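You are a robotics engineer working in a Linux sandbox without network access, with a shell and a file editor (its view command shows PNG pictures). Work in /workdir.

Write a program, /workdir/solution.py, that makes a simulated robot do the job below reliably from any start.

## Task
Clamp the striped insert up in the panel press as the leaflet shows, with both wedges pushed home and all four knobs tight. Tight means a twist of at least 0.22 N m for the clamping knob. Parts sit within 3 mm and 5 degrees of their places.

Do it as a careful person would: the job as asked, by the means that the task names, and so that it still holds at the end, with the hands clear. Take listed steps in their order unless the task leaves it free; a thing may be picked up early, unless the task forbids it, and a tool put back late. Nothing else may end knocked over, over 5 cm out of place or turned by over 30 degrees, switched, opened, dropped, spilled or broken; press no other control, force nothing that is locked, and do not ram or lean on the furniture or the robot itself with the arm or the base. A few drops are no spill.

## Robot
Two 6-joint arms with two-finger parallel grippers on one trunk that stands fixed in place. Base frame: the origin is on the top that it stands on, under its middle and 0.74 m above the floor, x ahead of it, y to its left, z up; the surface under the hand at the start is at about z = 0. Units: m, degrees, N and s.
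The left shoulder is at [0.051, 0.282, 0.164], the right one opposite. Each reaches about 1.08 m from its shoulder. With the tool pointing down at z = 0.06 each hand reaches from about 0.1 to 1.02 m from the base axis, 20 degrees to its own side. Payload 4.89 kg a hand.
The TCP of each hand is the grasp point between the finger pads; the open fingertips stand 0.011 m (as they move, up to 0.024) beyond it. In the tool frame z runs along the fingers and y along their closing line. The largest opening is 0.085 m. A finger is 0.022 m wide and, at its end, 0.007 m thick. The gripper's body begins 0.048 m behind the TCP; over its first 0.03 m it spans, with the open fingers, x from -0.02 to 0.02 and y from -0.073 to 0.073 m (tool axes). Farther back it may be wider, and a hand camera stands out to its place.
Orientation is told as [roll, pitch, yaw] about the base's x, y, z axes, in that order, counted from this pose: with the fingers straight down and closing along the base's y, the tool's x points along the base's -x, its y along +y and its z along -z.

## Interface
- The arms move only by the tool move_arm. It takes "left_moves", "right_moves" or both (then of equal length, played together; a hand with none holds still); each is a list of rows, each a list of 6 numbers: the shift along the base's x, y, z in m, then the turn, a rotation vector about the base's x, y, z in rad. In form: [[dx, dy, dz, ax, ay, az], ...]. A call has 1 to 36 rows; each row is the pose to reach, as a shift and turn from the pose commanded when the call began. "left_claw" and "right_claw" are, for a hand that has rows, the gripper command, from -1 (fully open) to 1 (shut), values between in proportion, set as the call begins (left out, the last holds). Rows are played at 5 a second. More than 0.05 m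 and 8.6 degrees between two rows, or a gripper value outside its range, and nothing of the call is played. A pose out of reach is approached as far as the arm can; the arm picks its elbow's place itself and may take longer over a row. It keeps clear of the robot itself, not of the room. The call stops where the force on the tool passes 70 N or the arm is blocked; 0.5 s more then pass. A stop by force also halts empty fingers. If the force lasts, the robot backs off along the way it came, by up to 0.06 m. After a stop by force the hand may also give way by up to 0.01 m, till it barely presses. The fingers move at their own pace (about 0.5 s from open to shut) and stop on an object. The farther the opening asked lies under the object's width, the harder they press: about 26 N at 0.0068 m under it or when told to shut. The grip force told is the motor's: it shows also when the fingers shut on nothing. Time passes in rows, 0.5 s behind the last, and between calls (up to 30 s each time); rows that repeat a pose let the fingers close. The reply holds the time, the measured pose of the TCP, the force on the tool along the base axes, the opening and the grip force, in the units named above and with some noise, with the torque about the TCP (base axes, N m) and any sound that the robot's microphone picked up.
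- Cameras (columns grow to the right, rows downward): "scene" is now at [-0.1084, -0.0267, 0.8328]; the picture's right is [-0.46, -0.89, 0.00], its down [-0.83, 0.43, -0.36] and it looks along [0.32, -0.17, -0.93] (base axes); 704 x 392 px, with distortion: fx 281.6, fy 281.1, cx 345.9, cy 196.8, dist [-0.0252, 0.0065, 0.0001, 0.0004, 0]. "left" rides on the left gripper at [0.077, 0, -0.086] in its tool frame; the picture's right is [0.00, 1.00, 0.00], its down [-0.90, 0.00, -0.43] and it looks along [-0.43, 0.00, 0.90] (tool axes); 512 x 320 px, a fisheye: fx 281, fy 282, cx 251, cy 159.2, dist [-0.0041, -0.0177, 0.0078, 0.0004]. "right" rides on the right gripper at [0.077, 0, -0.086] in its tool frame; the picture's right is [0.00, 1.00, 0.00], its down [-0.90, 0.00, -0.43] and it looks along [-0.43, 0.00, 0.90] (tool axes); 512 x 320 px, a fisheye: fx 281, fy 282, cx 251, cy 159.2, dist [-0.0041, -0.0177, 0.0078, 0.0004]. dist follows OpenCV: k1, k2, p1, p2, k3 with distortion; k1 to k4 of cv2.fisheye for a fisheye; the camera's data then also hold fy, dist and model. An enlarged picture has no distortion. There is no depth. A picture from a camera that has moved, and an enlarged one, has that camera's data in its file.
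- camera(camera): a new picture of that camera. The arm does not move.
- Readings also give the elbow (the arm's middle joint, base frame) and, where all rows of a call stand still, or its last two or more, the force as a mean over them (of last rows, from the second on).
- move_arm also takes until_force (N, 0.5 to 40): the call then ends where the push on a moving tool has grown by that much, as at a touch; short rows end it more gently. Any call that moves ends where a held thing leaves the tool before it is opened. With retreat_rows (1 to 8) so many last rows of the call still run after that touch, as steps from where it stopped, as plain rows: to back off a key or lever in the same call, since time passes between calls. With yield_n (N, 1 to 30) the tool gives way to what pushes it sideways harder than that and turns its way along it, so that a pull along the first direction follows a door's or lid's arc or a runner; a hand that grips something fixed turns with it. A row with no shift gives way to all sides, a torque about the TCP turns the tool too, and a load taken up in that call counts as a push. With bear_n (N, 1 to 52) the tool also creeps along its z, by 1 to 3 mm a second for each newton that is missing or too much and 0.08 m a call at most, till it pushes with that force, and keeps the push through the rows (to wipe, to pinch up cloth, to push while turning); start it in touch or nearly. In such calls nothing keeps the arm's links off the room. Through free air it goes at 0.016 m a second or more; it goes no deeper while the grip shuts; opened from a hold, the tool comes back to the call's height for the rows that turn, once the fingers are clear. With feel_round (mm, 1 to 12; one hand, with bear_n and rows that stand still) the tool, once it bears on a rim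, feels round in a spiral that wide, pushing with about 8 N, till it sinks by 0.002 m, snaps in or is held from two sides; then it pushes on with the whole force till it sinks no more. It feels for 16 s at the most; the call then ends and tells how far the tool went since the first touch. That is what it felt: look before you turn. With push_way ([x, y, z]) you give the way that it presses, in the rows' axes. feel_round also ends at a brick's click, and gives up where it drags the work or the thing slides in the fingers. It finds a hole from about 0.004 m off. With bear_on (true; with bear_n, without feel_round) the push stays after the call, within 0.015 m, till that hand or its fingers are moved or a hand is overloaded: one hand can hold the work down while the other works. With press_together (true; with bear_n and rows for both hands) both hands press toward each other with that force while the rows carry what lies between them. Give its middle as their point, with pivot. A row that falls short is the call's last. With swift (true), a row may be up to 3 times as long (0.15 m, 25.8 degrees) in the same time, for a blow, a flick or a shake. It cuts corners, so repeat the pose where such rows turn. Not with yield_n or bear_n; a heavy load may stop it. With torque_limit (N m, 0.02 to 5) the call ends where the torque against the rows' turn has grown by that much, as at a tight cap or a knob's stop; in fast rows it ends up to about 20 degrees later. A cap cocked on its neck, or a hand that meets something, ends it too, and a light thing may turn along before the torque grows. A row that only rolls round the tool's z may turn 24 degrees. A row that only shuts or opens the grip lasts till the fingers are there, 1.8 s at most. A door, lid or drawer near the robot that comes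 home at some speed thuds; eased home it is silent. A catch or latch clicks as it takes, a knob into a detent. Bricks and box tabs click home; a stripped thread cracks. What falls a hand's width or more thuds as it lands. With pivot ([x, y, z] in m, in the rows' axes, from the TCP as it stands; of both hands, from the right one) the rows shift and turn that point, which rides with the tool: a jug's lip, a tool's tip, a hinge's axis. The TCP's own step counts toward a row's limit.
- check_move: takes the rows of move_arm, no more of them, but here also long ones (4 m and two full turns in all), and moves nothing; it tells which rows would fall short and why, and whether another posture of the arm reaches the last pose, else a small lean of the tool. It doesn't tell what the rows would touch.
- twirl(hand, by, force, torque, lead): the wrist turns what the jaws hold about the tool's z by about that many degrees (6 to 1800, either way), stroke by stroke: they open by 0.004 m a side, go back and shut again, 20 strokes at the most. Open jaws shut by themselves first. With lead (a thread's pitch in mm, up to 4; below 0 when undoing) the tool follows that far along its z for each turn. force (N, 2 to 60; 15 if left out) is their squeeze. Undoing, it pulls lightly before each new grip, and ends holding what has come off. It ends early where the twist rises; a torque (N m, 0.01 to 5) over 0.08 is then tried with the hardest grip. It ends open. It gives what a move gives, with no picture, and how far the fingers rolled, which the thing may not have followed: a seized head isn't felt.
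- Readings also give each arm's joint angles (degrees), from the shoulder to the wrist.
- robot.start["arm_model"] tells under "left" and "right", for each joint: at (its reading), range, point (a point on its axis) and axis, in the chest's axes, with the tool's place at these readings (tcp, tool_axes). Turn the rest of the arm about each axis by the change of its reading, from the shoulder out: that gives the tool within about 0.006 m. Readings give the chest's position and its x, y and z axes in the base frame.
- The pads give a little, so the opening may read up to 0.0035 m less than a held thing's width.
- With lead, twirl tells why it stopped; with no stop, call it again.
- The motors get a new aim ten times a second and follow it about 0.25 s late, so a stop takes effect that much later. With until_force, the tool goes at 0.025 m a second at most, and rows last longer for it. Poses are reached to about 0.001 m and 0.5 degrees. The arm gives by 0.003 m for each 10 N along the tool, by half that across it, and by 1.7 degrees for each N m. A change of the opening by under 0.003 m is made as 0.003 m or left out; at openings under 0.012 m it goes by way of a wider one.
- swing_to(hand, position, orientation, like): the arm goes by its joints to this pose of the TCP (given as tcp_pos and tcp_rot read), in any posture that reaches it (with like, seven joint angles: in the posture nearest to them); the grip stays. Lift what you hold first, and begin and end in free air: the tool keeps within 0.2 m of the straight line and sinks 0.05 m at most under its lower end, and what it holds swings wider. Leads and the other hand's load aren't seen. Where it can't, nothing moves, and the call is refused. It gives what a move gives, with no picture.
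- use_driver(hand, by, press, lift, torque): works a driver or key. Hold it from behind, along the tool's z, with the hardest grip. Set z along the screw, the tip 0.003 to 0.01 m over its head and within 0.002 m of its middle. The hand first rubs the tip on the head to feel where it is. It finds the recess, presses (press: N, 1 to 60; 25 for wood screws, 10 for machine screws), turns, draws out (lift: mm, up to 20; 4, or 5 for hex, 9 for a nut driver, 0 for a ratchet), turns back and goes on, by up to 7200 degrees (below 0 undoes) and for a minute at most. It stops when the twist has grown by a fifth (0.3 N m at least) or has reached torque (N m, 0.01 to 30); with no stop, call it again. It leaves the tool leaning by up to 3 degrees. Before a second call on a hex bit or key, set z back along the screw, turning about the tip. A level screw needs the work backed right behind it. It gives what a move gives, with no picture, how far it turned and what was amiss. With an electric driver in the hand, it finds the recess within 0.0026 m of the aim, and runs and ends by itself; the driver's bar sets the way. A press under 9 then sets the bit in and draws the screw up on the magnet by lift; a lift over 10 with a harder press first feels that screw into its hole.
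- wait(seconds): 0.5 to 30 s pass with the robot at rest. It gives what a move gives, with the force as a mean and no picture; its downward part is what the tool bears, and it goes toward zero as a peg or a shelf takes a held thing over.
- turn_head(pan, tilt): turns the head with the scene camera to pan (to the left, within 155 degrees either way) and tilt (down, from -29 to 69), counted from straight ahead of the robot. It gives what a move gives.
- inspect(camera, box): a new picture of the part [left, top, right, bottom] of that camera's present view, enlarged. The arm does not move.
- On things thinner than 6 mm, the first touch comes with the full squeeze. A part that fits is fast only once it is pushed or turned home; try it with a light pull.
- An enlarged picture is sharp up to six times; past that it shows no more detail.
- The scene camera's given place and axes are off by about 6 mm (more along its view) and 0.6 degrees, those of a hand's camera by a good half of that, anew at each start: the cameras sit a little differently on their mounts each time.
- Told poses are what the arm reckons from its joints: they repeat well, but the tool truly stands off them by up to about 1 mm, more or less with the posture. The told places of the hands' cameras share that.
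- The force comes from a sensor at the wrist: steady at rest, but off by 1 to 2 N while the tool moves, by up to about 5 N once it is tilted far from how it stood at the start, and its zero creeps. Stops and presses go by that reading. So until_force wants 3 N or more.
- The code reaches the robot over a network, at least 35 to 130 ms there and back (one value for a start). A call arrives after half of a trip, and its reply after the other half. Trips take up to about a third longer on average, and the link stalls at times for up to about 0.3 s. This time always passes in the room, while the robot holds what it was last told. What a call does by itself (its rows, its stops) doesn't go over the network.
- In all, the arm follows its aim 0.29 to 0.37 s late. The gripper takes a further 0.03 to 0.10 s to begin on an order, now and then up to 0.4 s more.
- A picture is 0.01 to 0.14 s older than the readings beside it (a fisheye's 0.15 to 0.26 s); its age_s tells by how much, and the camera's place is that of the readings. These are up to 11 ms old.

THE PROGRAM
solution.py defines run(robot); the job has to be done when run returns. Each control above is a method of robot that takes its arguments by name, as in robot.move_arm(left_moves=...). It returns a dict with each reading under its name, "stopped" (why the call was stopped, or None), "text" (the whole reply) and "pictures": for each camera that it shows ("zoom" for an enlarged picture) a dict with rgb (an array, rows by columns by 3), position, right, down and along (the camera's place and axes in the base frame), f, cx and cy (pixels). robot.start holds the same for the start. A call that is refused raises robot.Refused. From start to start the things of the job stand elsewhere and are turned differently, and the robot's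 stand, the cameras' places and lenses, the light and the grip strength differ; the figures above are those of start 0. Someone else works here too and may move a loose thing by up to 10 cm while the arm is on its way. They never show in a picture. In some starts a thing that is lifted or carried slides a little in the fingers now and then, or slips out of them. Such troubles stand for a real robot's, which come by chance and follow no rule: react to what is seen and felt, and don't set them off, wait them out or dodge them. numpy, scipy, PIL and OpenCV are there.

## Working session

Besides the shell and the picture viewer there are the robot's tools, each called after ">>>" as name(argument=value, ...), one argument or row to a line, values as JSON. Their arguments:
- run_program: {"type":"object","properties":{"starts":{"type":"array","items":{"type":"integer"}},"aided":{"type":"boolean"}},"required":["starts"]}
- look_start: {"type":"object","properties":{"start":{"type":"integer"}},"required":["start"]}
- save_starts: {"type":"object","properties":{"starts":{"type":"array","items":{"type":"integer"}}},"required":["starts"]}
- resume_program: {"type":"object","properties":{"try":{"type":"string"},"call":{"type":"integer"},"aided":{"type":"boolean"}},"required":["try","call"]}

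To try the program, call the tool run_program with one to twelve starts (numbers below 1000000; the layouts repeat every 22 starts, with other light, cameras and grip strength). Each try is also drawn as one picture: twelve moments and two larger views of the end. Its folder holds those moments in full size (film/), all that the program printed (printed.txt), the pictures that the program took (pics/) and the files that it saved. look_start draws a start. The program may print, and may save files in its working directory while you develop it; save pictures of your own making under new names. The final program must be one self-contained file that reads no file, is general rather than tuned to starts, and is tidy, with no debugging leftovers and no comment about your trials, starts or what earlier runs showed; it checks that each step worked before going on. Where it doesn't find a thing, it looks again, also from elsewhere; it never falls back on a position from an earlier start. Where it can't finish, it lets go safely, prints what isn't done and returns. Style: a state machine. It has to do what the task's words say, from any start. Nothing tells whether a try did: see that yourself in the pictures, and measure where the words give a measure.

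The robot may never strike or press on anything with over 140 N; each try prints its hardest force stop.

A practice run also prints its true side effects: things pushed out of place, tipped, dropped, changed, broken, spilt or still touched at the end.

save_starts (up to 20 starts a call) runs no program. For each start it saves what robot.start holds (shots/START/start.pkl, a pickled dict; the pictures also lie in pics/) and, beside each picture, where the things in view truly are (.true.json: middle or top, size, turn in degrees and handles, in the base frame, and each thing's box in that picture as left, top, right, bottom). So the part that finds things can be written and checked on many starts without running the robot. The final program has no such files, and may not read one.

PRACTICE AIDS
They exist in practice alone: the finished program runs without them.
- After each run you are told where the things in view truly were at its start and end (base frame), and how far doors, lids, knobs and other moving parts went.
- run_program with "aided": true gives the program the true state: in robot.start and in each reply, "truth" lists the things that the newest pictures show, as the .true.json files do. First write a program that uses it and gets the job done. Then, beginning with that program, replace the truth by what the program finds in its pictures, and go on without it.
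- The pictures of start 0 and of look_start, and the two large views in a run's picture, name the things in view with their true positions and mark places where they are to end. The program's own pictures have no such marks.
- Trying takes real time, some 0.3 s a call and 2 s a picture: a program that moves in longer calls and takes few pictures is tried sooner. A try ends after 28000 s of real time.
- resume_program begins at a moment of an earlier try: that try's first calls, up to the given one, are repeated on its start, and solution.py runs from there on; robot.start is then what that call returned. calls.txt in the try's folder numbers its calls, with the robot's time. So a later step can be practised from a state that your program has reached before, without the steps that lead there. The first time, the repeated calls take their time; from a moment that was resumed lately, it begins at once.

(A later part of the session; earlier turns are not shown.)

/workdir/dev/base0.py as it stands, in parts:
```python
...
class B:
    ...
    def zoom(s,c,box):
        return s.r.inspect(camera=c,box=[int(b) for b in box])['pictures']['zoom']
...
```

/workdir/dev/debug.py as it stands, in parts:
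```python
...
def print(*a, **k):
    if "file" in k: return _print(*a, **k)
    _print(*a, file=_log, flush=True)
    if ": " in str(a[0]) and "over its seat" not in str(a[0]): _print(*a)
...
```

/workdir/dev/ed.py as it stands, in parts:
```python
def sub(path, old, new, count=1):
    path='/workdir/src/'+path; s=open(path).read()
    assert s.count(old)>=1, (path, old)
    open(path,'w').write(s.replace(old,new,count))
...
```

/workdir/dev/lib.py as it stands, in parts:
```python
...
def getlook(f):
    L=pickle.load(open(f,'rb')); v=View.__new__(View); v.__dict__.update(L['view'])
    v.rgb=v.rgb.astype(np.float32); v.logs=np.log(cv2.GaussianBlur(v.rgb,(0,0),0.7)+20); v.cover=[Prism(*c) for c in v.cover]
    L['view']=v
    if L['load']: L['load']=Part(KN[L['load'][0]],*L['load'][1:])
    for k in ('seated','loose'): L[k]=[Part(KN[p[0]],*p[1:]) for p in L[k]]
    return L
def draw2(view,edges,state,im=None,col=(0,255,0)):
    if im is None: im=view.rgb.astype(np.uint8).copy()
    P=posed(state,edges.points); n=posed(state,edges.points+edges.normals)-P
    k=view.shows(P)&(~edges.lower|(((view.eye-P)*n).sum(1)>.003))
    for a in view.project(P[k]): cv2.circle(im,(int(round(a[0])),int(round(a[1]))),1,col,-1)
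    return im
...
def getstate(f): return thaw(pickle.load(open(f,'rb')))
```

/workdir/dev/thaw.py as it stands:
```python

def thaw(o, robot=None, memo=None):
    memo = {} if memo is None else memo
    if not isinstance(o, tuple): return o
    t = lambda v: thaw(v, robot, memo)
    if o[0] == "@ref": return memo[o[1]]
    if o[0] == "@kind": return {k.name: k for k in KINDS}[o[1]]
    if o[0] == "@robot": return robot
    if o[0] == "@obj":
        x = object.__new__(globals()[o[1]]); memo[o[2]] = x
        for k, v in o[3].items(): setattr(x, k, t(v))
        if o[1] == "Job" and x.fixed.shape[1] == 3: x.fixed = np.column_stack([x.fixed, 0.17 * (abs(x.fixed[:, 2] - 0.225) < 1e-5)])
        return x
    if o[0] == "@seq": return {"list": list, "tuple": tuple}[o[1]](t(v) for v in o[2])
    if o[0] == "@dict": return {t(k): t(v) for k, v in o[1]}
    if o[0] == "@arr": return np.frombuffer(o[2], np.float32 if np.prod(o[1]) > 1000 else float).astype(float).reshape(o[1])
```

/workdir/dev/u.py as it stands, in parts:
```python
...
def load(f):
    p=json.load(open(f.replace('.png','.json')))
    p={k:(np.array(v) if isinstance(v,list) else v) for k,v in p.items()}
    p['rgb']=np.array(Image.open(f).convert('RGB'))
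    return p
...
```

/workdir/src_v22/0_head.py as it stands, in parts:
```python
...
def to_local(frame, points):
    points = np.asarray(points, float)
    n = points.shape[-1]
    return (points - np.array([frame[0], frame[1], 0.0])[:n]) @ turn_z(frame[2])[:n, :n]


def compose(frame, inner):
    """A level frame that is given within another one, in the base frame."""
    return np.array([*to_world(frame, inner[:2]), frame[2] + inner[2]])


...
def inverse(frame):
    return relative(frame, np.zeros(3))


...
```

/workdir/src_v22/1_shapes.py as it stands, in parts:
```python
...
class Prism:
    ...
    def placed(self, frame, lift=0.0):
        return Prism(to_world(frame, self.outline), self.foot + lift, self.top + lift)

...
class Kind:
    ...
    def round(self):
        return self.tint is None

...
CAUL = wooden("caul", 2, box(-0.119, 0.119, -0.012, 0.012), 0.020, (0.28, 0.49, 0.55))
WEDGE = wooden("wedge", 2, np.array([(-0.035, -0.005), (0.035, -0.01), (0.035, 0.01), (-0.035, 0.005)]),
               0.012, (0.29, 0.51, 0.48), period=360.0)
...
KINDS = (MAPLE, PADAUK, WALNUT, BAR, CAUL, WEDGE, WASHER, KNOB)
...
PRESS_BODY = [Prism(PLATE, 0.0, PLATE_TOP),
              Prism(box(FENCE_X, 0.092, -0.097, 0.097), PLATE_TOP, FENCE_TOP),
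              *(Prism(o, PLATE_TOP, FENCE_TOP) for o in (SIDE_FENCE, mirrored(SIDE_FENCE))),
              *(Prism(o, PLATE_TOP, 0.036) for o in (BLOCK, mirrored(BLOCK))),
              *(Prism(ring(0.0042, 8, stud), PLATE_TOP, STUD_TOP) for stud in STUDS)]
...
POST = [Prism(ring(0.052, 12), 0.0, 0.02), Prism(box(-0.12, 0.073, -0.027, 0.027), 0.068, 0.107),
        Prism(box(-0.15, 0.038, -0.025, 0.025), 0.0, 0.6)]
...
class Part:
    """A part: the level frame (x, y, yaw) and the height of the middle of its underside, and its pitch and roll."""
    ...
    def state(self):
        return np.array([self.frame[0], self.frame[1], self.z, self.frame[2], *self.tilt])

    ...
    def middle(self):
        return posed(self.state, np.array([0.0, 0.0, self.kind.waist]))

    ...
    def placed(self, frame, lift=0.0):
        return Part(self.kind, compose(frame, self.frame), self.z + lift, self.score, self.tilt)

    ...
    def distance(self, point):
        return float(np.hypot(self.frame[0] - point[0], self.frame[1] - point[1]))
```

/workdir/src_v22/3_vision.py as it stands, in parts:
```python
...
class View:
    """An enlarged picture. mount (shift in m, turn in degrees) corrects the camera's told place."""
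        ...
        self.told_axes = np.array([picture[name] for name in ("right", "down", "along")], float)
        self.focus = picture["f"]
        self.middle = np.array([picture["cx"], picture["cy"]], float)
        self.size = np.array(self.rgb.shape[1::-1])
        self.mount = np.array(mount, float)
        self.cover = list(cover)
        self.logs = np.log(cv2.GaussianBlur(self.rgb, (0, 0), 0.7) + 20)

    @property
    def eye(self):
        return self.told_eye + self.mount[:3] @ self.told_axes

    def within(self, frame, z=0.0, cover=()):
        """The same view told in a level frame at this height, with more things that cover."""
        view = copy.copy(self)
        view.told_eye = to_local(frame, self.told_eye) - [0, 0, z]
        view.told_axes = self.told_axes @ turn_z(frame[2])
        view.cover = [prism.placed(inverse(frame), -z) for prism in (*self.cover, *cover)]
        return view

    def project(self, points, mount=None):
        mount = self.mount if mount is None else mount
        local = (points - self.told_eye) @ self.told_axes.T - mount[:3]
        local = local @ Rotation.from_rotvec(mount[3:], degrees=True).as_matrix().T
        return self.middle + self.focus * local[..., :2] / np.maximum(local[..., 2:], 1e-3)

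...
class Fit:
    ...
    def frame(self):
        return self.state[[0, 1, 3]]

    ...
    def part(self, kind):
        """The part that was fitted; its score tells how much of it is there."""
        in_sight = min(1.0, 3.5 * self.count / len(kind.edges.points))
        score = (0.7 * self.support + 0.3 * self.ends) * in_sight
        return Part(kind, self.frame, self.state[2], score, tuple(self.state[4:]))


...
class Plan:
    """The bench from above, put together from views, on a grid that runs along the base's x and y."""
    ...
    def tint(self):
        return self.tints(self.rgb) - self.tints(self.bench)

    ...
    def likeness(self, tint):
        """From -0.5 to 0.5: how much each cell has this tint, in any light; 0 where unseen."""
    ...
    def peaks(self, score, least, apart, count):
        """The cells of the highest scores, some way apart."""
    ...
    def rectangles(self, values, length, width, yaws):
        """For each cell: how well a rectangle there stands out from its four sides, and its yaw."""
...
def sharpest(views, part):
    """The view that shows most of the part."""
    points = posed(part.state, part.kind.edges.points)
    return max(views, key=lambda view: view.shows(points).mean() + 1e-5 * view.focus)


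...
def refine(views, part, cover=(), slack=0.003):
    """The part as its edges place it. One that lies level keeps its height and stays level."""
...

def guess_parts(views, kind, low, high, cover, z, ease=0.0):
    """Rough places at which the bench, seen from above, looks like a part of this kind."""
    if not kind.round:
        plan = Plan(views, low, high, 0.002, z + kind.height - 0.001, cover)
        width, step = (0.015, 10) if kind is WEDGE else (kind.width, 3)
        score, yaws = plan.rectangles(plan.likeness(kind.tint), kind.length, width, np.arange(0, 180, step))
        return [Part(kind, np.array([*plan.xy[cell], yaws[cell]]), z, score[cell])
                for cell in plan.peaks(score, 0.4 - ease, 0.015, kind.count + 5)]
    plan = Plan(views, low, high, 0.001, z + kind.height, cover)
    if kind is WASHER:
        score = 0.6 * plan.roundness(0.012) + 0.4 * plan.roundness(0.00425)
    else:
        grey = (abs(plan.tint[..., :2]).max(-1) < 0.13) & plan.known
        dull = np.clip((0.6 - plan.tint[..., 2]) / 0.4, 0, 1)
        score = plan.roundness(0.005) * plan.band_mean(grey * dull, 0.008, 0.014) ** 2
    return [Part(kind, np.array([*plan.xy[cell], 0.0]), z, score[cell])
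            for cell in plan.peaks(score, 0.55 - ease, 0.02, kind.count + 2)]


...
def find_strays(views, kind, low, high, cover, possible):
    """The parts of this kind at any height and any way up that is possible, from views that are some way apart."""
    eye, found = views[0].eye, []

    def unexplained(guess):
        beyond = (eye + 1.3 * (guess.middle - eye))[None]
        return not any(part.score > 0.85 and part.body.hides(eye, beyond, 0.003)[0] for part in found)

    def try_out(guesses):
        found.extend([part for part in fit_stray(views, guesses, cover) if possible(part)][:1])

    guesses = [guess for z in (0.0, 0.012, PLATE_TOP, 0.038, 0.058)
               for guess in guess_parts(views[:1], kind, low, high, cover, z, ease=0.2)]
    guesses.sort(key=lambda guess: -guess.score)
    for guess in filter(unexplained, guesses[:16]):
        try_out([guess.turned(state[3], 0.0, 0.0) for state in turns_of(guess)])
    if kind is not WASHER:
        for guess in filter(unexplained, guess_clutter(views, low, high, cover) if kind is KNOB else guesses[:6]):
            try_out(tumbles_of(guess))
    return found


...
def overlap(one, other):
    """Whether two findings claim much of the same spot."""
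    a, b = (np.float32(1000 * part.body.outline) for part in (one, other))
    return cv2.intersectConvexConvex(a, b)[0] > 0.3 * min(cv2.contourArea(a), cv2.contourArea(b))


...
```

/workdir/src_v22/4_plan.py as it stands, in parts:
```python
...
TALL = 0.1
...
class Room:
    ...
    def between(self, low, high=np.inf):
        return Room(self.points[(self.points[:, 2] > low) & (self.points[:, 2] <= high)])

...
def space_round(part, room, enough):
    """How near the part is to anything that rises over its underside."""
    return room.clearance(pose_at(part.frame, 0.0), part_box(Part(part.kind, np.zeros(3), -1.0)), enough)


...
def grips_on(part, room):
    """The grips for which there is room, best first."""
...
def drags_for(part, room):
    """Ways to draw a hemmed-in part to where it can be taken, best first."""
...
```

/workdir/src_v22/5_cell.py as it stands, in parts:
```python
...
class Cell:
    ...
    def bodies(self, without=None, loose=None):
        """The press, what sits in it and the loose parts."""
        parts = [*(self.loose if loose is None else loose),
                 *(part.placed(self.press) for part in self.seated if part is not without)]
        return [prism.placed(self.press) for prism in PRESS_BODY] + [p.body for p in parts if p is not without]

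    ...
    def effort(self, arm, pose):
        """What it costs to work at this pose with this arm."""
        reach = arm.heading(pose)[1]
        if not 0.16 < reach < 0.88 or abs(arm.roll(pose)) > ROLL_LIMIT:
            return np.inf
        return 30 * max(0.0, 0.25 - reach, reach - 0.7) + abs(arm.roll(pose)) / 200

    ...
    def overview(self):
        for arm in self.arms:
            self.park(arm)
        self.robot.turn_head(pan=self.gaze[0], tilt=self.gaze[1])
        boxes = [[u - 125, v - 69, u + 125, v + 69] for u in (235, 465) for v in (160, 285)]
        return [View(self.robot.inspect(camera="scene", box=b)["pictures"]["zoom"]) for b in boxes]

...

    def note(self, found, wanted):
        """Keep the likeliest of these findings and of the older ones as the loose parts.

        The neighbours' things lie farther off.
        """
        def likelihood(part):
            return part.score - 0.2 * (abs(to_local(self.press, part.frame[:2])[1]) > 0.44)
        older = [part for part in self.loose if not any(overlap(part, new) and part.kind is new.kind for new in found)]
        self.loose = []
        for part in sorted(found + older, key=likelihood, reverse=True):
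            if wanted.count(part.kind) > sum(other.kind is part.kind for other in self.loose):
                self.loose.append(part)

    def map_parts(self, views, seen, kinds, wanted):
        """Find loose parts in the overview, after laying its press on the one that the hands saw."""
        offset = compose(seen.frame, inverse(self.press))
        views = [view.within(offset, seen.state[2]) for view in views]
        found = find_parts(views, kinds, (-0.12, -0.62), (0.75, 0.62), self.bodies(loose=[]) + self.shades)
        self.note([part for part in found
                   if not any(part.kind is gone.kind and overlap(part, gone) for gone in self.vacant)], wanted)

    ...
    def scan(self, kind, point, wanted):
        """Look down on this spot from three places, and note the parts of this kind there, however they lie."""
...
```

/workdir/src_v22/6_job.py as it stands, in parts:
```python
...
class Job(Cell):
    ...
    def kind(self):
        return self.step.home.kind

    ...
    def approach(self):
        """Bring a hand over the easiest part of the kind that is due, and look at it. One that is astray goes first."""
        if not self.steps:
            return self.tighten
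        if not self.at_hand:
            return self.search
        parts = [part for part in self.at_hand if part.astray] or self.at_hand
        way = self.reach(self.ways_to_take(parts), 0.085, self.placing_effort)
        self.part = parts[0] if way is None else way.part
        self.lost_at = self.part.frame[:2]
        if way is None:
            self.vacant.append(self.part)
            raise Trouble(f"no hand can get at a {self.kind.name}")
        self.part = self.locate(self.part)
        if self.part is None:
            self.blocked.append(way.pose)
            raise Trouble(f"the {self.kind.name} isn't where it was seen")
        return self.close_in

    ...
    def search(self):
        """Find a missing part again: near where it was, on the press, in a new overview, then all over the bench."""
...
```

```bash
cd /workdir && grep -vE "fit " runs/034_start41/log.txt | awk '/call 263 t/{p=1} p' | grep -E "^==|: " | grep -v inspect | head -24 | cut -c1-120; grep -n "POST" src/1_shapes.py | head; grep -A4 "^POST" src/1_shapes.py
```

```text
== tick_off wedge call 263 t 486 cpu 43
== approach wedge call 263 t 486 cpu 43
approach: no hand can get at a wedge
== recover wedge call 263 t 486 cpu 43
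== search wedge call 265 t 488 cpu 43
== approach wedge call 299 t 597 cpu 119
approach: no hand can get at a wedge
== recover wedge call 299 t 597 cpu 121
== search wedge call 301 t 606 cpu 121
== approach wedge call 337 t 717 cpu 194
approach: the wedge isn't where it was seen
== recover wedge call 342 t 736 cpu 195
== search wedge call 344 t 739 cpu 195
== approach wedge call 378 t 848 cpu 274
approach: the wedge isn't where it was seen
== recover wedge call 383 t 864 cpu 274
== search wedge call 385 t 866 cpu 274
== approach wedge call 419 t 949 cpu 331
approach: the wedge isn't where it was seen
== recover wedge call 424 t 966 cpu 332
== search wedge call 426 t 968 cpu 332
== approach wedge call 543 t 1314 cpu 536
== close_in wedge call 546 t 1337 cpu 536
== draw_clear wedge call 548 t 1340 cpu 537
180:POST = [Prism(ring(0.052, 12), 0.0, 0.02), Prism(box(-0.12, 0.073, -0.027, 0.027), 0.068, 0.107),
POST = [Prism(ring(0.052, 12), 0.0, 0.02), Prism(box(-0.12, 0.073, -0.027, 0.027), 0.068, 0.107),
        Prism(box(-0.15, 0.038, -0.025, 0.025), 0.0, 0.6)]

# The wall and the window's sill and frame on it, counted from the bench's back edge behind the press.
WALL = [Prism(box(0.0, 0.01, -0.9, 0.9), 0.0, 1.0), Prism(box(-0.068, 0.0, 0.21, 0.9), 0.17, 0.225),
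```

```bash
cd /workdir/dev && cat > /tmp/w.py <<'EOF'
from lib import *
for f in ('263_approach','299_approach','543_approach','546_close_in'):
    j=getstate(f'/workdir/runs/034_start41/state_{f}.pkl')
    for p in j.at_hand:
        room=j.room(p)
        g=grips_on(p,room); d=drags_for(p,room)
        print(f,p.state,round(p.score,2),'space',space_round(p,room.between(TALL),0.03),len(g),len(d),j.repeats)
        for w in (g[:3]+d[:4]): print('    ',w.pose,round(w.cost,2),w.opening,w.shift,w.stoops,[round(j.effort(a,w.pose),1) for a in j.arms])
EOF
PYTHONPATH=. python3 /tmp/w.py; grep -vE "fit " ../runs/034_start41/log.txt | awk '/call 543 t/{p=1} p' | head -30 | cut -c1-150 | sed 's/  */ /g'
```

```text
== approach wedge call 543 t 1314 cpu 536
 # 545 l 13 [ 0.1262 0.0591 0.1082 -90. ] 0.085 err [ 0.1 -0.1 0.3] [0.1, -0.2] F [ 0.2 -0.5 -0.8] w 0.0851 g 0.1 
 # 546 inspect {'camera': 'left', 'box': [102, 46, 283, 221]}
== close_in wedge call 546 t 1337 cpu 536
 # 548 l 8 [ 0.1261 0.0586 0.0532 -90. ] 0.085 err [ 0.3 -0.3 0.4] [0.1, -0.2] F [-0.1 -0.7 -1. ] w 0.0851 g 0.2 
== draw_clear wedge call 548 t 1340 cpu 537
 # 549 l 5 [ 0.1261 0.0586 0.0312 -90. ] {'until_force': 8.0} err [ 0.3 -0.3 0.2] [0.1, -0.2] F [ 0.4 -0.2 -0.5] w 0.0851 g 0.0 
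 # 550 l 4 [ 0.1261 0.0586 0.0212 -90. ] {'until_force': 6.0} err [ 0.3 -0.7 1.7] [0.0, -0.2] F [0.4 0.1 0.3] w 0.0851 g 0.1 stopped in ro
 # 551 l 28 [ 0.1193 0.1134 0.0229 -90. ] {'bear_n': 8.0} err [ 0.8 -1.8 -3.7] [-0.4, -0.1] F [ 0.5 -4.6 7.5] w 0.0857 g 0.0 
 # 552 l 9 [ 0.1201 0.1116 0.115 -89.6003] err [-1.4 2.4 -3.6] [0.6, 0.0] F [ 0.6 -0.8 -0.8] w 0.0851 g 0.1 
== approach wedge call 552 t 1353 cpu 537
 # 554 l 6 [ 0.0759 0.0913 0.1124 -82.694 ] 0.0334 err [ 0.7 -0.3 0. ] [0.0, 0.2] F [ 0.3 0. -0.9] w 0.0331 g 0.0 
 # 555 inspect {'camera': 'left', 'box': [152, 11, 344, 196]}
== close_in wedge call 555 t 1355 cpu 538
 # 557 l 8 [ 0.0845 0.0897 0.0574 -82.5572] 0.0334 err [ 0.5 -0.3 0. ] [0.0, 0.2] F [ 0.1 -0.2 -0.6] w 0.0331 g 0.0 
== pick wedge call 557 t 1357 cpu 538
 # 558 l 8 [ 0.0845 0.0897 0.0274 -82.5572] {'until_force': 6.0} err [ 0.8 -1. 0. ] [0.0, 0.2] F [ 0.4 0.4 -0.8] w 0.0331 g 0.1 
 # 559 l 1 [ 0.0845 0.0897 0.0274 -82.5572] 0.0 err [ 0.7 -0.9 0.1] [0.0, 0.2] F [ 0.1 0.3 -0.9] w 0.02 g 37.9 
 # 560 l 4 [ 0.0845 0.0897 0.0474 -82.5572] err [ 0.6 -0.4 0.3] [0.0, 0.2] F [ 0.3 -0.2 -1.4] w 0.02 g 37.8 
 # 561 inspect {'camera': 'left', 'box': [158, 14, 342, 246]}
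== carry wedge call 561 t 1362 cpu 538
 # 563 l 36 [ 0.2334 -0.2022 0.1138 -91.8635] err [ 0.7 -0.5 -0.3] [-0.2, 0.1] F [ 0.5 0.1 -1.6] w 0.02 g 37.7 
 # 564 l 9 [ 0.2213 -0.2408 0.0782 -94.6939] err [ 0.3 -0.1 -0.3] [-0.1, -0.1] F [ 0.9 0. -1.2] w 0.02 g 38.1 
== seat wedge call 564 t 1373 cpu 538
 # 565 inspect {'camera': 'left', 'box': [164, 18, 336, 245]}
 # 566 l 3 [ 0.2212 -0.2412 0.0719 -94.7507] err [ 0.5 -0.2 0.2] [-0.1, -0.1] F [ 0.1 -0.3 -0.6] w 0.02 g 37.9 
 # 567 inspect {'camera': 'left', 'box': [176, 29, 324, 246]}
 # 568 l 3 [ 0.2209 -0.2414 0.0698 -94.7807] err [0.8 0.2 0.2] [-0.1, -0.1] F [ 0.3 -0.7 -0.8] w 0.02 g 37.9 
 # 569 l 7 [ 0.2203 -0.2417 0.0498 -94.7807] {'until_force': 6.0} err [ 0.5 -0.4 1.3] [-0.1, -0.1] F [ 0.2 -0.2 1.7] w 0.02 g 38.0 
== let_go wedge call 569 t 1378 cpu 539Traceback (most recent call last):
  File "/tmp/w.py", line 1, in <module>
    from lib import *
  File "/workdir/dev/lib.py", line 3, in <module>
    from u import load,truth,rect,tri,onz
  File "/workdir/dev/u.py", line 1, in <module>
    import numpy as np, json, cv2
ModuleNotFoundError: No module named 'cv2'
```

```bash
cd /workdir/dev && echo "PYTHONPATH=$PYTHONPATH"; cp /tmp/w.py t_w.py && python3 t_w.py | sed 's/np.float64//g'
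```

```text
263_approach [ 0.2161 -0.5204  0.      4.1634  0.      0.    ] 0.55 space 0.03 4 840 0
     [ 0.239  -0.5187  0.0274  4.1634] 0.1 0.033428571428571426 None False [inf, inf]
     [  0.239   -0.5187   0.0274 184.1634] 1.6 0.033428571428571426 None False [inf, inf]
     [ 0.2241 -0.5198  0.0274  4.1634] 3.1 0.031285714285714285 None False [inf, inf]
     [ 0.2161 -0.5204  0.0365 94.1634] 0.3 0.012000000000000004 [0.004  0.0003 0.     0.    ] False [inf, inf]
     [  0.2161  -0.5204   0.0365 -85.8366] 0.3 0.012000000000000004 [0.004  0.0003 0.     0.    ] False [inf, inf]
     [ 0.2161 -0.5204  0.0365 94.1634] 0.3 0.012000000000000004 [0.0026 0.003  0.     0.    ] False [inf, inf]
     [  0.2161  -0.5204   0.0365 -85.8366] 0.3 0.012000000000000004 [0.0026 0.003  0.     0.    ] False [inf, inf]
299_approach [0.3462 0.0202 0.     3.3109 0.     0.    ] 0.57 space 0.03 0 0 0
543_approach [  0.0802   0.0591   0.     -82.7384   0.       0.    ] 0.9 space 0.0011955730428464418 0 116 0
     [ 0.1262  0.0591  0.0232 90.    ] 6.56 0.085 [-0.0071  0.0556  0.      0.    ] False [(0.7), (0.1)]
     [  0.1262   0.0591   0.0232 270.    ] 6.56 0.085 [-0.0071  0.0556  0.      0.    ] False [(0.2), (0.8)]
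     [  0.1246   0.071    0.0232 285.    ] 7.19 0.085 [-0.0071  0.0556  0.      0.    ] False [(0.1), (0.7)]
     [  0.1246   0.071    0.0232 105.    ] 7.19 0.085 [-0.0071  0.0556  0.      0.    ] False [(0.8), (0.2)]
546_close_in [  0.0801   0.0586   0.     -82.694    0.       0.    ] 0.9 space 0.001088988649932468 0 101 0
     [ 0.1261  0.0586  0.0232 90.    ] 6.59 0.085 [-0.0071  0.0555  0.      0.    ] False [(0.7), (0.1)]
     [  0.1261   0.0586   0.0232 270.    ] 6.59 0.085 [-0.0071  0.0555  0.      0.    ] False [(0.2), (0.8)]
     [  0.0476   0.0911   0.0232 225.    ] 7.37 0.085 [0.0318 0.0411 0.     0.    ] False [(0.3), (0.7)]
     [  0.1246   0.0705   0.0232 285.    ] 7.38 0.085 [-0.0071  0.0555  0.      0.    ] False [(0.1), (0.7)]
```

```bash
cd /workdir/dev && cat > t_scores.py <<'EOF'
from lib import *
import re
S={}
for d in sorted(glob.glob('/workdir/runs/03[14]_start*')):
    f=min(glob.glob(d+'/state_*_approach.pkl'),key=lambda f:int(re.search(r'state_(\d+)',f)[1]))
    j=getstate(f)
    low=[(p.kind.name[:6],p.frame[:2].round(3).tolist(),round(float(p.score),2)) for p in j.loose if p.score<.7]
    print(d[-11:],len(j.loose),low)
EOF
python3 t_scores.py; cat t_survey.py | head -40; ls ../runs/034_start41/pics | head -8
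```

```text
031_start22 18 []
031_start23 18 []
031_start24 18 []
031_start25 18 []
031_start26 16 []
031_start27 18 []
031_start28 18 []
031_start29 18 []
031_start30 18 []
031_start31 18 []
031_start32 18 []
031_start35 18 []
034_start33 18 []
034_start34 18 []
034_start36 18 []
034_start37 18 []
034_start38 18 []
034_start39 18 []
034_start40 18 []
034_start41 18 [('wedge', [0.216, -0.52], 0.55)]
034_start44 18 []
034_start45 18 []
034_start46 18 []
034_start48 18 []
from lib import *
for d in sys.argv[1:]:
    s=int(d.split('start')[1]);t0=time.time()
    V=[View(load(f)) for f in sorted(glob.glob(d+'/pics/*zoom.png'))[:4]]
    f=find_press(V);t1=time.time()
    V=[v.within(np.zeros(3),f.state[2]) for v in V]
    lf=find_leaflet(V,f.frame); back=find_back_edge(V,f.frame)
    cover=[p.placed(f.frame) for p in PRESS_BODY]+POST[:2]+[LEAFLET_SHADE.placed(lf)]
    P=find_parts(V,KINDS,(-.12,-.62),(.72,.62),cover)
    o=f"{s} b{back:.3f} t{time.time()-t1:.0f}"
    T=truth(s)
    for k in KINDS:
        o+=' '+k.name[:4]+':'
        for p in P:
            if p.kind is k:
                t=min((t for t in T if k.name in t['name']),key=lambda t:p.distance(t['centre']))
                dd=p.distance(t['centre'])
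                o+=f"{p.score*100:.0f}"+(" " if dd<.025 else f"@{p.frame[0]:.2f},{p.frame[1]:.2f} ")
    print(o)
000_left.json
000_left.png
000_right.json
000_right.png
000_scene.json
000_scene.png
008_zoom.json
008_zoom.png
```

```bash
cd /workdir/dev && cat > t_w.py <<'EOF'
from lib import *
for f in ('337_approach','378_approach','419_approach'):
    j=getstate(f'/workdir/runs/034_start41/state_{f}.pkl')
    print([(p.frame.round(3).tolist(),round(float(p.score),2)) for p in j.at_hand])
d='/workdir/runs/034_start41'
V=[View(load(f)) for f in sorted(glob.glob(d+'/pics/*zoom.png'))[:4]]
seen=j.scene_press
offset=compose(seen.frame,inverse(j.press)); V=[v.within(offset,seen.state[2]) for v in V]
cover=j.bodies(loose=[])[:len(PRESS_BODY)]+j.shades
true=Part(WEDGE,np.array([.08,.059,-83.]))
v=sharpest(V,true)
print([(g.frame.round(3).tolist(),round(float(g.score),2)) for g in guess_parts(V,WEDGE,(-.12,-.62),(.75,.62),cover,0.0)])
r=refine([v],true,cover); print(r.state,r.score)
im=draw2(v,WEDGE.edges,r.state)
for pr in POST[:2]:
    for z in (pr.foot,pr.top):
        cv2.polylines(im,[np.rint(v.project(np.insert(pr.outline,2,z,axis=1))).astype(np.int32)],True,(255,0,0))
c=v.project(true.middle[None])[0].astype(int)
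Image.fromarray(im[max(0,c[1]-100):c[1]+100,max(0,c[0]-150):c[0]+150]).resize((900,600)).save('/tmp/a.png')
EOF
python3 t_w.py
```

```text
[([0.65, -0.524, -176.329], 0.57)]
[([0.398, 0.059, -2.041], 0.56)]
[([0.658, 0.507, 176.405], 0.59)]
[([0.472, 0.222, 30.0], 0.75), ([0.346, 0.016, 10.0], 0.6), ([0.202, 0.502, 10.0], 0.59), ([0.216, -0.518, 10.0], 0.58), ([0.398, 0.064, 170.0], 0.58), ([0.656, 0.506, 170.0], 0.56), ([0.65, -0.518, 170.0], 0.55)]
[  0.0803   0.0591   0.     -82.8519   0.       0.    ] 0.78125
```

View /tmp/a.png

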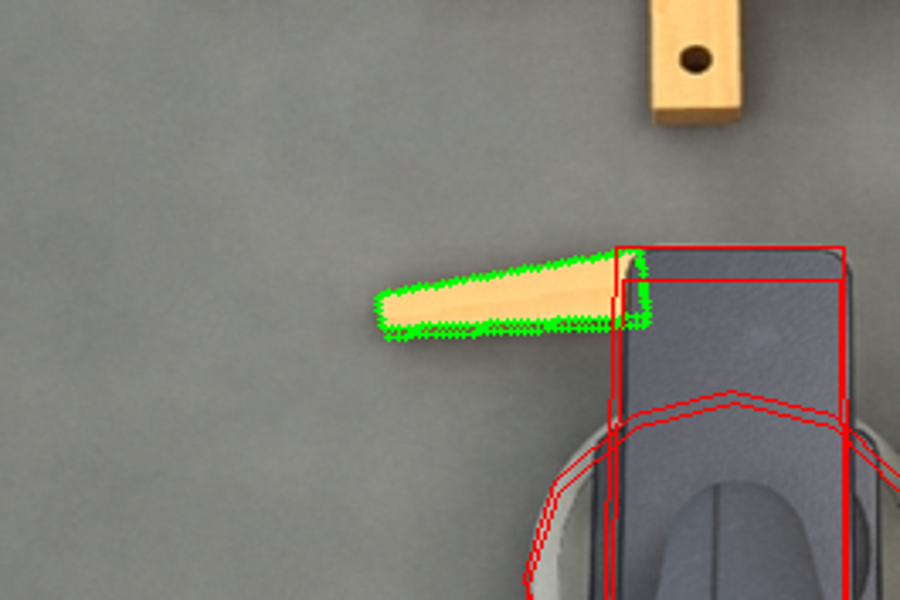

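```bash
cd /workdir/dev && cat >> t_w.py <<'EOF'
plan=Plan(V,(-.12,-.62),(.75,.62),0.002,0.011,cover)
score,yaws=plan.rectangles(plan.likeness(WEDGE.tint),WEDGE.length,0.015,np.arange(0,180,10))
for c in plan.peaks(score,.3,.015,30): print(plan.xy[c].round(3),yaws[c],round(float(score[c]),2),round(float(refine([sharpest(V,Part(WEDGE,np.array([*plan.xy[c],yaws[c]])))],Part(WEDGE,np.array([*plan.xy[c],yaws[c]])),cover).score),2),end=' | ')
c=tuple(((np.array([.08,.059])-plan.low)/.002).astype(int)); print(plan.rgb[c],plan.bench[c],plan.tint[c],WEDGE.tint,plan.likeness(WEDGE.tint)[c])
c=tuple(((np.array([.471,.222])-plan.low)/.002).astype(int)); print(plan.rgb[c],plan.bench[c],plan.tint[c],WEDGE.tint,plan.likeness(WEDGE.tint)[c])
EOF
python3 t_w.py | tail -2; grep -n "^WEDGE\|^CAUL\|^MAPLE" -A1 ../src/1_shapes.py
```

```text
[0.472 0.222] 30.0 0.75 1.0 | [0.346 0.016] 10.0 0.6 0.56 | [0.202 0.502] 10.0 0.59 0.46 | [ 0.216 -0.518] 10.0 0.58 0.49 | [0.398 0.064] 170.0 0.58 0.48 | [0.656 0.506] 170.0 0.56 0.63 | [ 0.65  -0.518] 170.0 0.55 0.53 | [0.172 0.014] 10.0 0.53 0.4 | [-0.01  -0.518] 170.0 0.52 0.54 | [0.    0.528] 90.0 0.51 0.62 | [0.324 0.018] 170.0 0.5 0.46 | [0.378 0.062] 10.0 0.48 0.38 | [0.29  0.072] 160.0 0.46 0.45 | [0.222 0.074] 170.0 0.46 0.42 | [0.29  0.016] 20.0 0.46 0.4 | [0.274 0.016] 20.0 0.45 0.55 | [0.308 0.018] 20.0 0.45 0.42 | [0.08  0.058] 100.0 0.44 0.78 | [0.306 0.07 ] 160.0 0.44 0.31 | [0.33  0.068] 160.0 0.44 0.31 | [0.64  0.504] 170.0 0.44 0.58 | [0.352 0.066] 160.0 0.44 0.31 | [-0.04   0.482] 0.0 0.44 0.44 | [0.194 0.012] 170.0 0.44 0.46 | [0.256 0.014] 20.0 0.43 0.51 | [-0.03 -0.52] 170.0 0.43 0.43 | [0.274 0.072] 160.0 0.42 0.39 | [0.248 0.074] 160.0 0.42 0.66 | [0.24  0.014] 20.0 0.42 0.52 | [0.21  0.014] 20.0 0.42 0.4 | [258.5194 213.2605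 134.4009] [127.4869 128.8704 124.2006] [0.2032 0.4248 0.5037] (0.29, 0.51, 0.48) 0.37167606
[242.5303 185.0424 109.5295] [113.5921 116.6716 111.8135] [0.2973 0.4819 0.4612] (0.29, 0.51, 0.48) 0.4967117
130:MAPLE = wooden("maple stave", 2, box(-0.085, 0.085, -0.017, 0.017), 0.014, (0.14, 0.23, 0.72))
131-PADAUK = wooden("padauk stave", 1, box(-0.085, 0.085, -0.017, 0.017), 0.014, (0.78, 0.25, -0.20))
--
134:CAUL = wooden("caul", 2, box(-0.119, 0.119, -0.012, 0.012), 0.020, (0.28, 0.49, 0.55))
135:WEDGE = wooden("wedge", 2, np.array([(-0.035, -0.005), (0.035, -0.01), (0.035, 0.01), (-0.035, 0.005)]),
136-               0.012, (0.29, 0.51, 0.48), period=360.0)
```

```bash
cd /workdir && sed -i 's/plan.peaks(score, 0.4 - ease, 0.015, kind.count + 5)/plan.peaks(score, 0.4 - ease, 0.015, kind.count + (5 if ease else 18))/' src/3_vision.py && cd dev && cat > t_scores2.py <<'EOF'
from lib import *
import re
_r=refine; REC=[]
def refine(views,part,*a):
    p=_r(views,part,*a); REC.append((p.kind,p.frame.copy(),float(p.score),float(part.score))); return p
for d in sorted(glob.glob('/workdir/runs/'+sys.argv[1])):
    f=min(glob.glob(d+'/state_*_approach.pkl'),key=lambda f:int(re.search(r'state_(\d+)',f)[1]))
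    j=getstate(f); real=list(j.loose); REC.clear()
    V=[View(load(f)) for f in sorted(glob.glob(d+'/pics/*zoom.png'))[:4]]
    j.loose=[]; t=time.time(); j.map_parts(V,j.scene_press,KINDS,j.wanted); t=time.time()-t
    lows=sorted((max([(r[2],r[3]) for r in REC if r[0] is p.kind and p.distance(r[1])<.01],default=(0,0)),p.kind.name[:5]) for p in real if not p.kind.round)[:2]
    false=sorted(((r[2],r[3]),r[0].name[:5],r[1][:2].round(2).tolist()) for r in REC if not r[0].round and not any(overlap(Part(r[0],r[1]),p) for p in real))[-2:]
    print(d[-11:],round(t),'real',[(n,round(a,2),round(b,2)) for (a,b),n in lows],'false',[(n,round(a,2),round(b,2),x) for (a,b),n,x in false],flush=True)
EOF
(python3 t_scores2.py '034_*' > /tmp/o1 & python3 t_scores2.py '031_*' > /tmp/o2; wait); cat /tmp/o1 /tmp/o2 | tr -d "'"
```

```text
Still running in the background as job /tmp/bash_jobs.1000/edce1340602c (pid 12386).
```

```bash
cat /tmp/bash_jobs.1000/edce1340602c/stdout /tmp/bash_jobs.1000/edce1340602c/stderr | cut -c1-190
```

```text
034_start33 61 real [(caul, 0, 0), (caul, 0, 0)] false []
034_start34 62 real [(caul, 0, 0), (caul, 0, 0)] false []
034_start36 59 real [(caul, 0, 0), (caul, 0, 0)] false []
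034_start37 52 real [(caul, 0, 0), (caul, 0, 0)] false []
034_start38 58 real [(caul, 0, 0), (caul, 0, 0)] false []
034_start39 60 real [(caul, 0, 0), (caul, 0, 0)] false []
034_start40 55 real [(caul, 0, 0), (caul, 0, 0)] false []
034_start41 52 real [(caul, 0, 0), (caul, 0, 0)] false []
034_start44 63 real [(caul, 0, 0), (caul, 0, 0)] false []
034_start45 60 real [(caul, 0, 0), (caul, 0, 0)] false []
034_start46 50 real [(caul, 0, 0), (caul, 0, 0)] false []
034_start48 31 real [(caul, 0, 0), (caul, 0, 0)] false []
031_start22 55 real [(caul, 0, 0), (caul, 0, 0)] false []
031_start23 53 real [(caul, 0, 0), (caul, 0, 0)] false []
031_start24 58 real [(caul, 0, 0), (caul, 0, 0)] false []
031_start25 48 real [(caul, 0, 0), (caul, 0, 0)] false []
031_start26 54 real [(caul, 0, 0), (caul, 0, 0)] false []
031_start27 45 real [(caul, 0, 0), (caul, 0, 0)] false []
031_start28 54 real [(caul, 0, 0), (caul, 0, 0)] false []
031_start29 52 real [(caul, 0, 0), (caul, 0, 0)] false []
031_start30 52 real [(caul, 0, 0), (caul, 0, 0)] false []
031_start31 57 real [(caul, 0, 0), (caul, 0, 0)] false []
031_start32 59 real [(caul, 0, 0), (caul, 0, 0)] false []
031_start35 56 real [(caul, 0, 0), (caul, 0, 0)] false []
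```

```bash
cd /workdir/dev && sed -i 's/^for d in sorted/import lib; lib.refine=refine\nfor d in sorted/' t_scores2.py && export OMP_NUM_THREADS=1 OPENBLAS_NUM_THREADS=1 && (python3 t_scores2.py '034_*' > /tmp/o1 & python3 t_scores2.py '031_*' > /tmp/o2; wait); cat /tmp/o1 /tmp/o2 | tr -d "'" | cut -c5-190
```

```text
start33 26 real [(caul, 0.8, 0.78), (caul, 0.83, 0.66)] false [(wedge, 0.68, 0.6, [0.66, -0.53]), (wedge, 0.69, 0.56, [0.4, -0.53])]
start34 27 real [(maple, 0.62, 0.91), (caul, 0.8, 0.76)] false [(caul, 0.74, 0.41, [0.29, 0.54]), (walnu, 0.77, 0.42, [0.28, -0.51])]
start36 25 real [(caul, 0.8, 0.84), (caul, 0.8, 0.84)] false [(walnu, 0.71, 0.41, [0.28, -0.51]), (walnu, 0.78, 0.55, [0.26, -0.51])]
start37 26 real [(maple, 0.81, 0.92), (wedge, 0.91, 0.79)] false [(walnu, 0.64, 0.47, [0.26, -0.57]), (wedge, 0.8, 0.43, [0.63, 0.5])]
start38 25 real [(maple, 0.62, 0.91), (caul, 0.82, 0.81)] false [(caul, 0.66, 0.49, [0.3, 0.54]), (walnu, 0.73, 0.59, [0.29, -0.61])]
start39 25 real [(walnu, 0.92, 0.71), (walnu, 0.94, 0.85)] false [(wedge, 0.72, 0.59, [0.65, -0.53]), (wedge, 0.73, 0.59, [0.22, -0.53])]
start40 24 real [(maple, 0.8, 0.51), (caul, 0.81, 0.79)] false [(wedge, 0.65, 0.46, [0.0, 0.53]), (wedge, 0.75, 0.51, [0.52, -0.52])]
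start41 23 real [(wedge, 0.52, 0.59), (padau, 0.66, 0.88)] false [(caul, 0.68, 0.45, [0.27, 0.5]), (wedge, 0.79, 0.45, [0.08, 0.06])]
start44 26 real [(caul, 0.8, 0.8), (caul, 0.81, 0.78)] false [(wedge, 0.7, 0.51, [0.0, 0.58]), (maple, 0.77, 0.46, [0.67, -0.3])]
start45 27 real [(wedge, 0, 0), (maple, 0.62, 0.91)] false [(wedge, 0.68, 0.6, [0.65, -0.48]), (wedge, 0.69, 0.43, [-0.05, -0.48])]
start46 23 real [(caul, 0.81, 0.83), (wedge, 0.82, 0.71)] false [(wedge, 0.77, 0.68, [-0.01, -0.53]), (walnu, 0.78, 0.59, [0.28, -0.56])]
start48 24 real [(caul, 0.66, 0.82), (wedge, 0.73, 0.73)] false [(wedge, 0.68, 0.6, [-0.05, -0.47]), (wedge, 0.85, 0.64, [-0.01, 0.55])]
start22 26 real [(caul, 0.79, 0.83), (caul, 0.8, 0.83)] false [(caul, 0.65, 0.45, [0.29, 0.54]), (wedge, 0.85, 0.51, [0.0, 0.58])]
start23 28 real [(wedge, 0, 0), (maple, 0.65, 0.48)] false [(wedge, 0.66, 0.59, [0.65, -0.48]), (wedge, 0.75, 0.54, [0.17, -0.47])]
start24 26 real [(maple, 0.76, 0.84), (caul, 0.82, 0.84)] false [(walnu, 0.64, 0.59, [0.28, -0.57]), (wedge, 0.66, 0.57, [0.65, 0.5])]
start25 24 real [(caul, 0.8, 0.79), (walnu, 0.87, 0.84)] false [(walnu, 0.68, 0.57, [0.28, -0.56]), (wedge, 0.71, 0.41, [-0.02, -0.52])]
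start26 23 real [(caul, 0.71, 0.83), (caul, 0.82, 0.8)] false [(maple, 0.8, 0.9, [0.04, -0.2]), (wedge, 0.81, 0.49, [-0.06, 0.55])]
start27 24 real [(caul, 0.8, 0.8), (caul, 0.81, 0.79)] false [(walnu, 0.71, 0.53, [0.26, -0.51]), (wedge, 0.85, 0.43, [0.0, 0.57])]
start28 23 real [(walnu, 0.68, 0.88), (padau, 0.69, 0.9)] false [(wedge, 0.65, 0.57, [0.65, 0.5]), (wedge, 0.66, 0.49, [0.43, 0.5])]
start29 24 real [(caul, 0.81, 0.8), (wedge, 0.83, 0.68)] false [(wedge, 0.66, 0.56, [0.65, 0.5]), (walnu, 0.68, 0.47, [0.26, -0.56])]
start30 22 real [(maple, 0.66, 0.9), (wedge, 0.86, 0.72)] false [(walnu, 0.76, 0.55, [0.27, -0.51]), (walnu, 0.77, 0.43, [0.34, -0.62])]
start31 24 real [(maple, 0.85, 0.94), (caul, 0.85, 0.65)] false [(wedge, 0.67, 0.59, [0.66, -0.53]), (wedge, 0.86, 0.43, [0.64, 0.5])]
start32 26 real [(maple, 0.67, 0.51), (caul, 0.8, 0.78)] false [(wedge, 0.7, 0.44, [0.64, 0.5]), (walnu, 0.71, 0.55, [0.34, -0.56])]
start35 25 real [(maple, 0.73, 0.47), (maple, 0.8, 0.87)] false [(wedge, 0.65, 0.42, [0.63, 0.5]), (wedge, 0.71, 0.56, [0.65, 0.5])]
```

```bash
cd /workdir && cat > /tmp/e.py <<'EOF'
from ed import *
sub('3_vision.py','def guess_parts(views, kind, low, high, cover, z, ease=0.0):','def guess_parts(views, kind, low, high, cover, z, ease=0.0, spare=18):')
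sub('3_vision.py','kind.count + (5 if ease else 18)','kind.count + spare')
sub('3_vision.py','cover, z, ease=0.2)]','cover, z, ease=0.2, spare=5)]')
between('5_cell.py','    def note(self, found, wanted):','        older = [part','''    def likelihood(self, part):
        """How likely a finding is one of the job's parts; the neighbours' things lie farther off."""
        return part.score - 0.2 * (abs(to_local(self.press, part.frame[:2])[1]) > 0.44)

    def note(self, found, wanted):
        """Keep the likeliest of these findings and of the older ones as the loose parts."""
''')
sub('5_cell.py','key=likelihood,','key=self.likelihood,')
sub('6_job.py','''    @property
    def missing(self):''','''    @property
    def in_sight(self):
        """Whether a part of the kind that is due has been seen beyond doubt."""
        return any(self.likelihood(part) > 0.6 for part in self.at_hand)

    @property
    def missing(self):''')
sub('6_job.py','''        if not self.at_hand:
            views = self.overview()''','''        if not self.in_sight:
            views = self.overview()''')
sub('6_job.py','''            if not self.at_hand:
                self.scan(kind, to_world''','''            if not self.in_sight:
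                self.scan(kind, to_world''')
EOF
PYTHONPATH=dev:$PYTHONPATH python3 /tmp/e.py; python3 dev/lint.py; cd dev; cat > t_w.py <<'EOF'
from lib import *
ims=[]
for c in (269,302,316):
    L=getlook(f'/workdir/runs/034_start34/look_{c}.pkl'); v=L['view']
    P=min((p for p in L['loose'] if p.kind is CAUL),key=lambda p:p.distance(L['pose']))
    reach=P.kind.length/2+.035
    cover=[pr.placed(L['press']) for pr in PRESS_BODY]
    low,high=P.frame[:2]-reach-.02,P.frame[:2]+reach+.02
    G=guess_parts([v],CAUL,low,high,cover,0.0,ease=.3)[:3]
    print(c,P.state,[(g.frame.round(3).tolist(),round(float(g.score),2),round(float(refine([v],g,cover).score),2)) for g in G], refine([v],P,cover,.002).score)
    ims.append(draw2(v,CAUL.edges,P.state))
Image.fromarray(np.hstack(ims)).save('/tmp/a.png')
EOF
python3 t_w.py; grep -vE "fit " ../runs/034_start34/log.txt | awk '/call 313 t/{p=1} p' | head -32 | grep -E "^==|: |inspect" | cut -c1-100
```

```text
2253 lines; long: []
269 [0.2647 0.1443 0.     1.1557 0.     0.    ] [([0.265, 0.146, 0.0], 0.67, 0.61), ([0.247, 0.146, 3.0], 0.56, 0.51), ([0.285, 0.146, 0.0], 0.45, 0.71)] 0.6071428571428571
302 [0.2649 0.1454 0.     1.1948 0.     0.    ] [([0.265, 0.145, 0.0], 0.68, 0.59), ([0.247, 0.145, 3.0], 0.56, 0.51), ([0.285, 0.145, 3.0], 0.44, 0.71)] 0.5928571428571429
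316 [0.2647 0.1455 0.     1.1044 0.     0.    ] [([0.265, 0.146, 0.0], 0.66, 0.62), ([0.249, 0.146, 0.0], 0.6, 0.52), ([0.285, 0.146, 3.0], 0.43, 0.7)] 0.6197916666666666
== approach caul call 313 t 529 cpu 67
   # 316 inspect {'camera': 'left', 'box': [82, 0, 421, 306]}
approach: the caul isn't where it was seen
== recover caul call 316 t 542 cpu 68
== search caul call 318 t 544 cpu 68
   # 321 inspect {'camera': 'left', 'box': [60, 0, 444, 268]}
   # 324 inspect {'camera': 'left', 'box': [40, 0, 406, 285]}
   # 327 inspect {'camera': 'left', 'box': [97, 0, 463, 285]}
== approach caul call 327 t 550 cpu 79
   # 330 inspect {'camera': 'left', 'box': [86, 1, 419, 310]}
== close_in caul call 330 t 563 cpu 79
== pick caul call 332 t 566 cpu 79
   # 333 l 8 [0.2118 0.1444 0.0302 1.2012]  {'until_force': 6.0} err [ 0.3 -0.3  0.5] [-0.1, 0.2] F 
   # 336 inspect {'camera': 'left', 'box': [151, 0, 355, 253]}
== carry caul call 336 t 571 cpu 80
== seat caul call 338 t 578 cpu 80
   # 339 inspect {'camera': 'left', 'box': [157, 0, 350, 254]}
   # 341 inspect {'camera': 'left', 'box': [169, 7, 338, 254]}
   # 343 l 13 [ 0.2522 -0.1302  0.066  -0.0318]  {'until_force': 6.0} err [ 0.3 -0.2  2.6] [-0.3, 0.
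== let_go caul call 343 t 584 cpu 80
```

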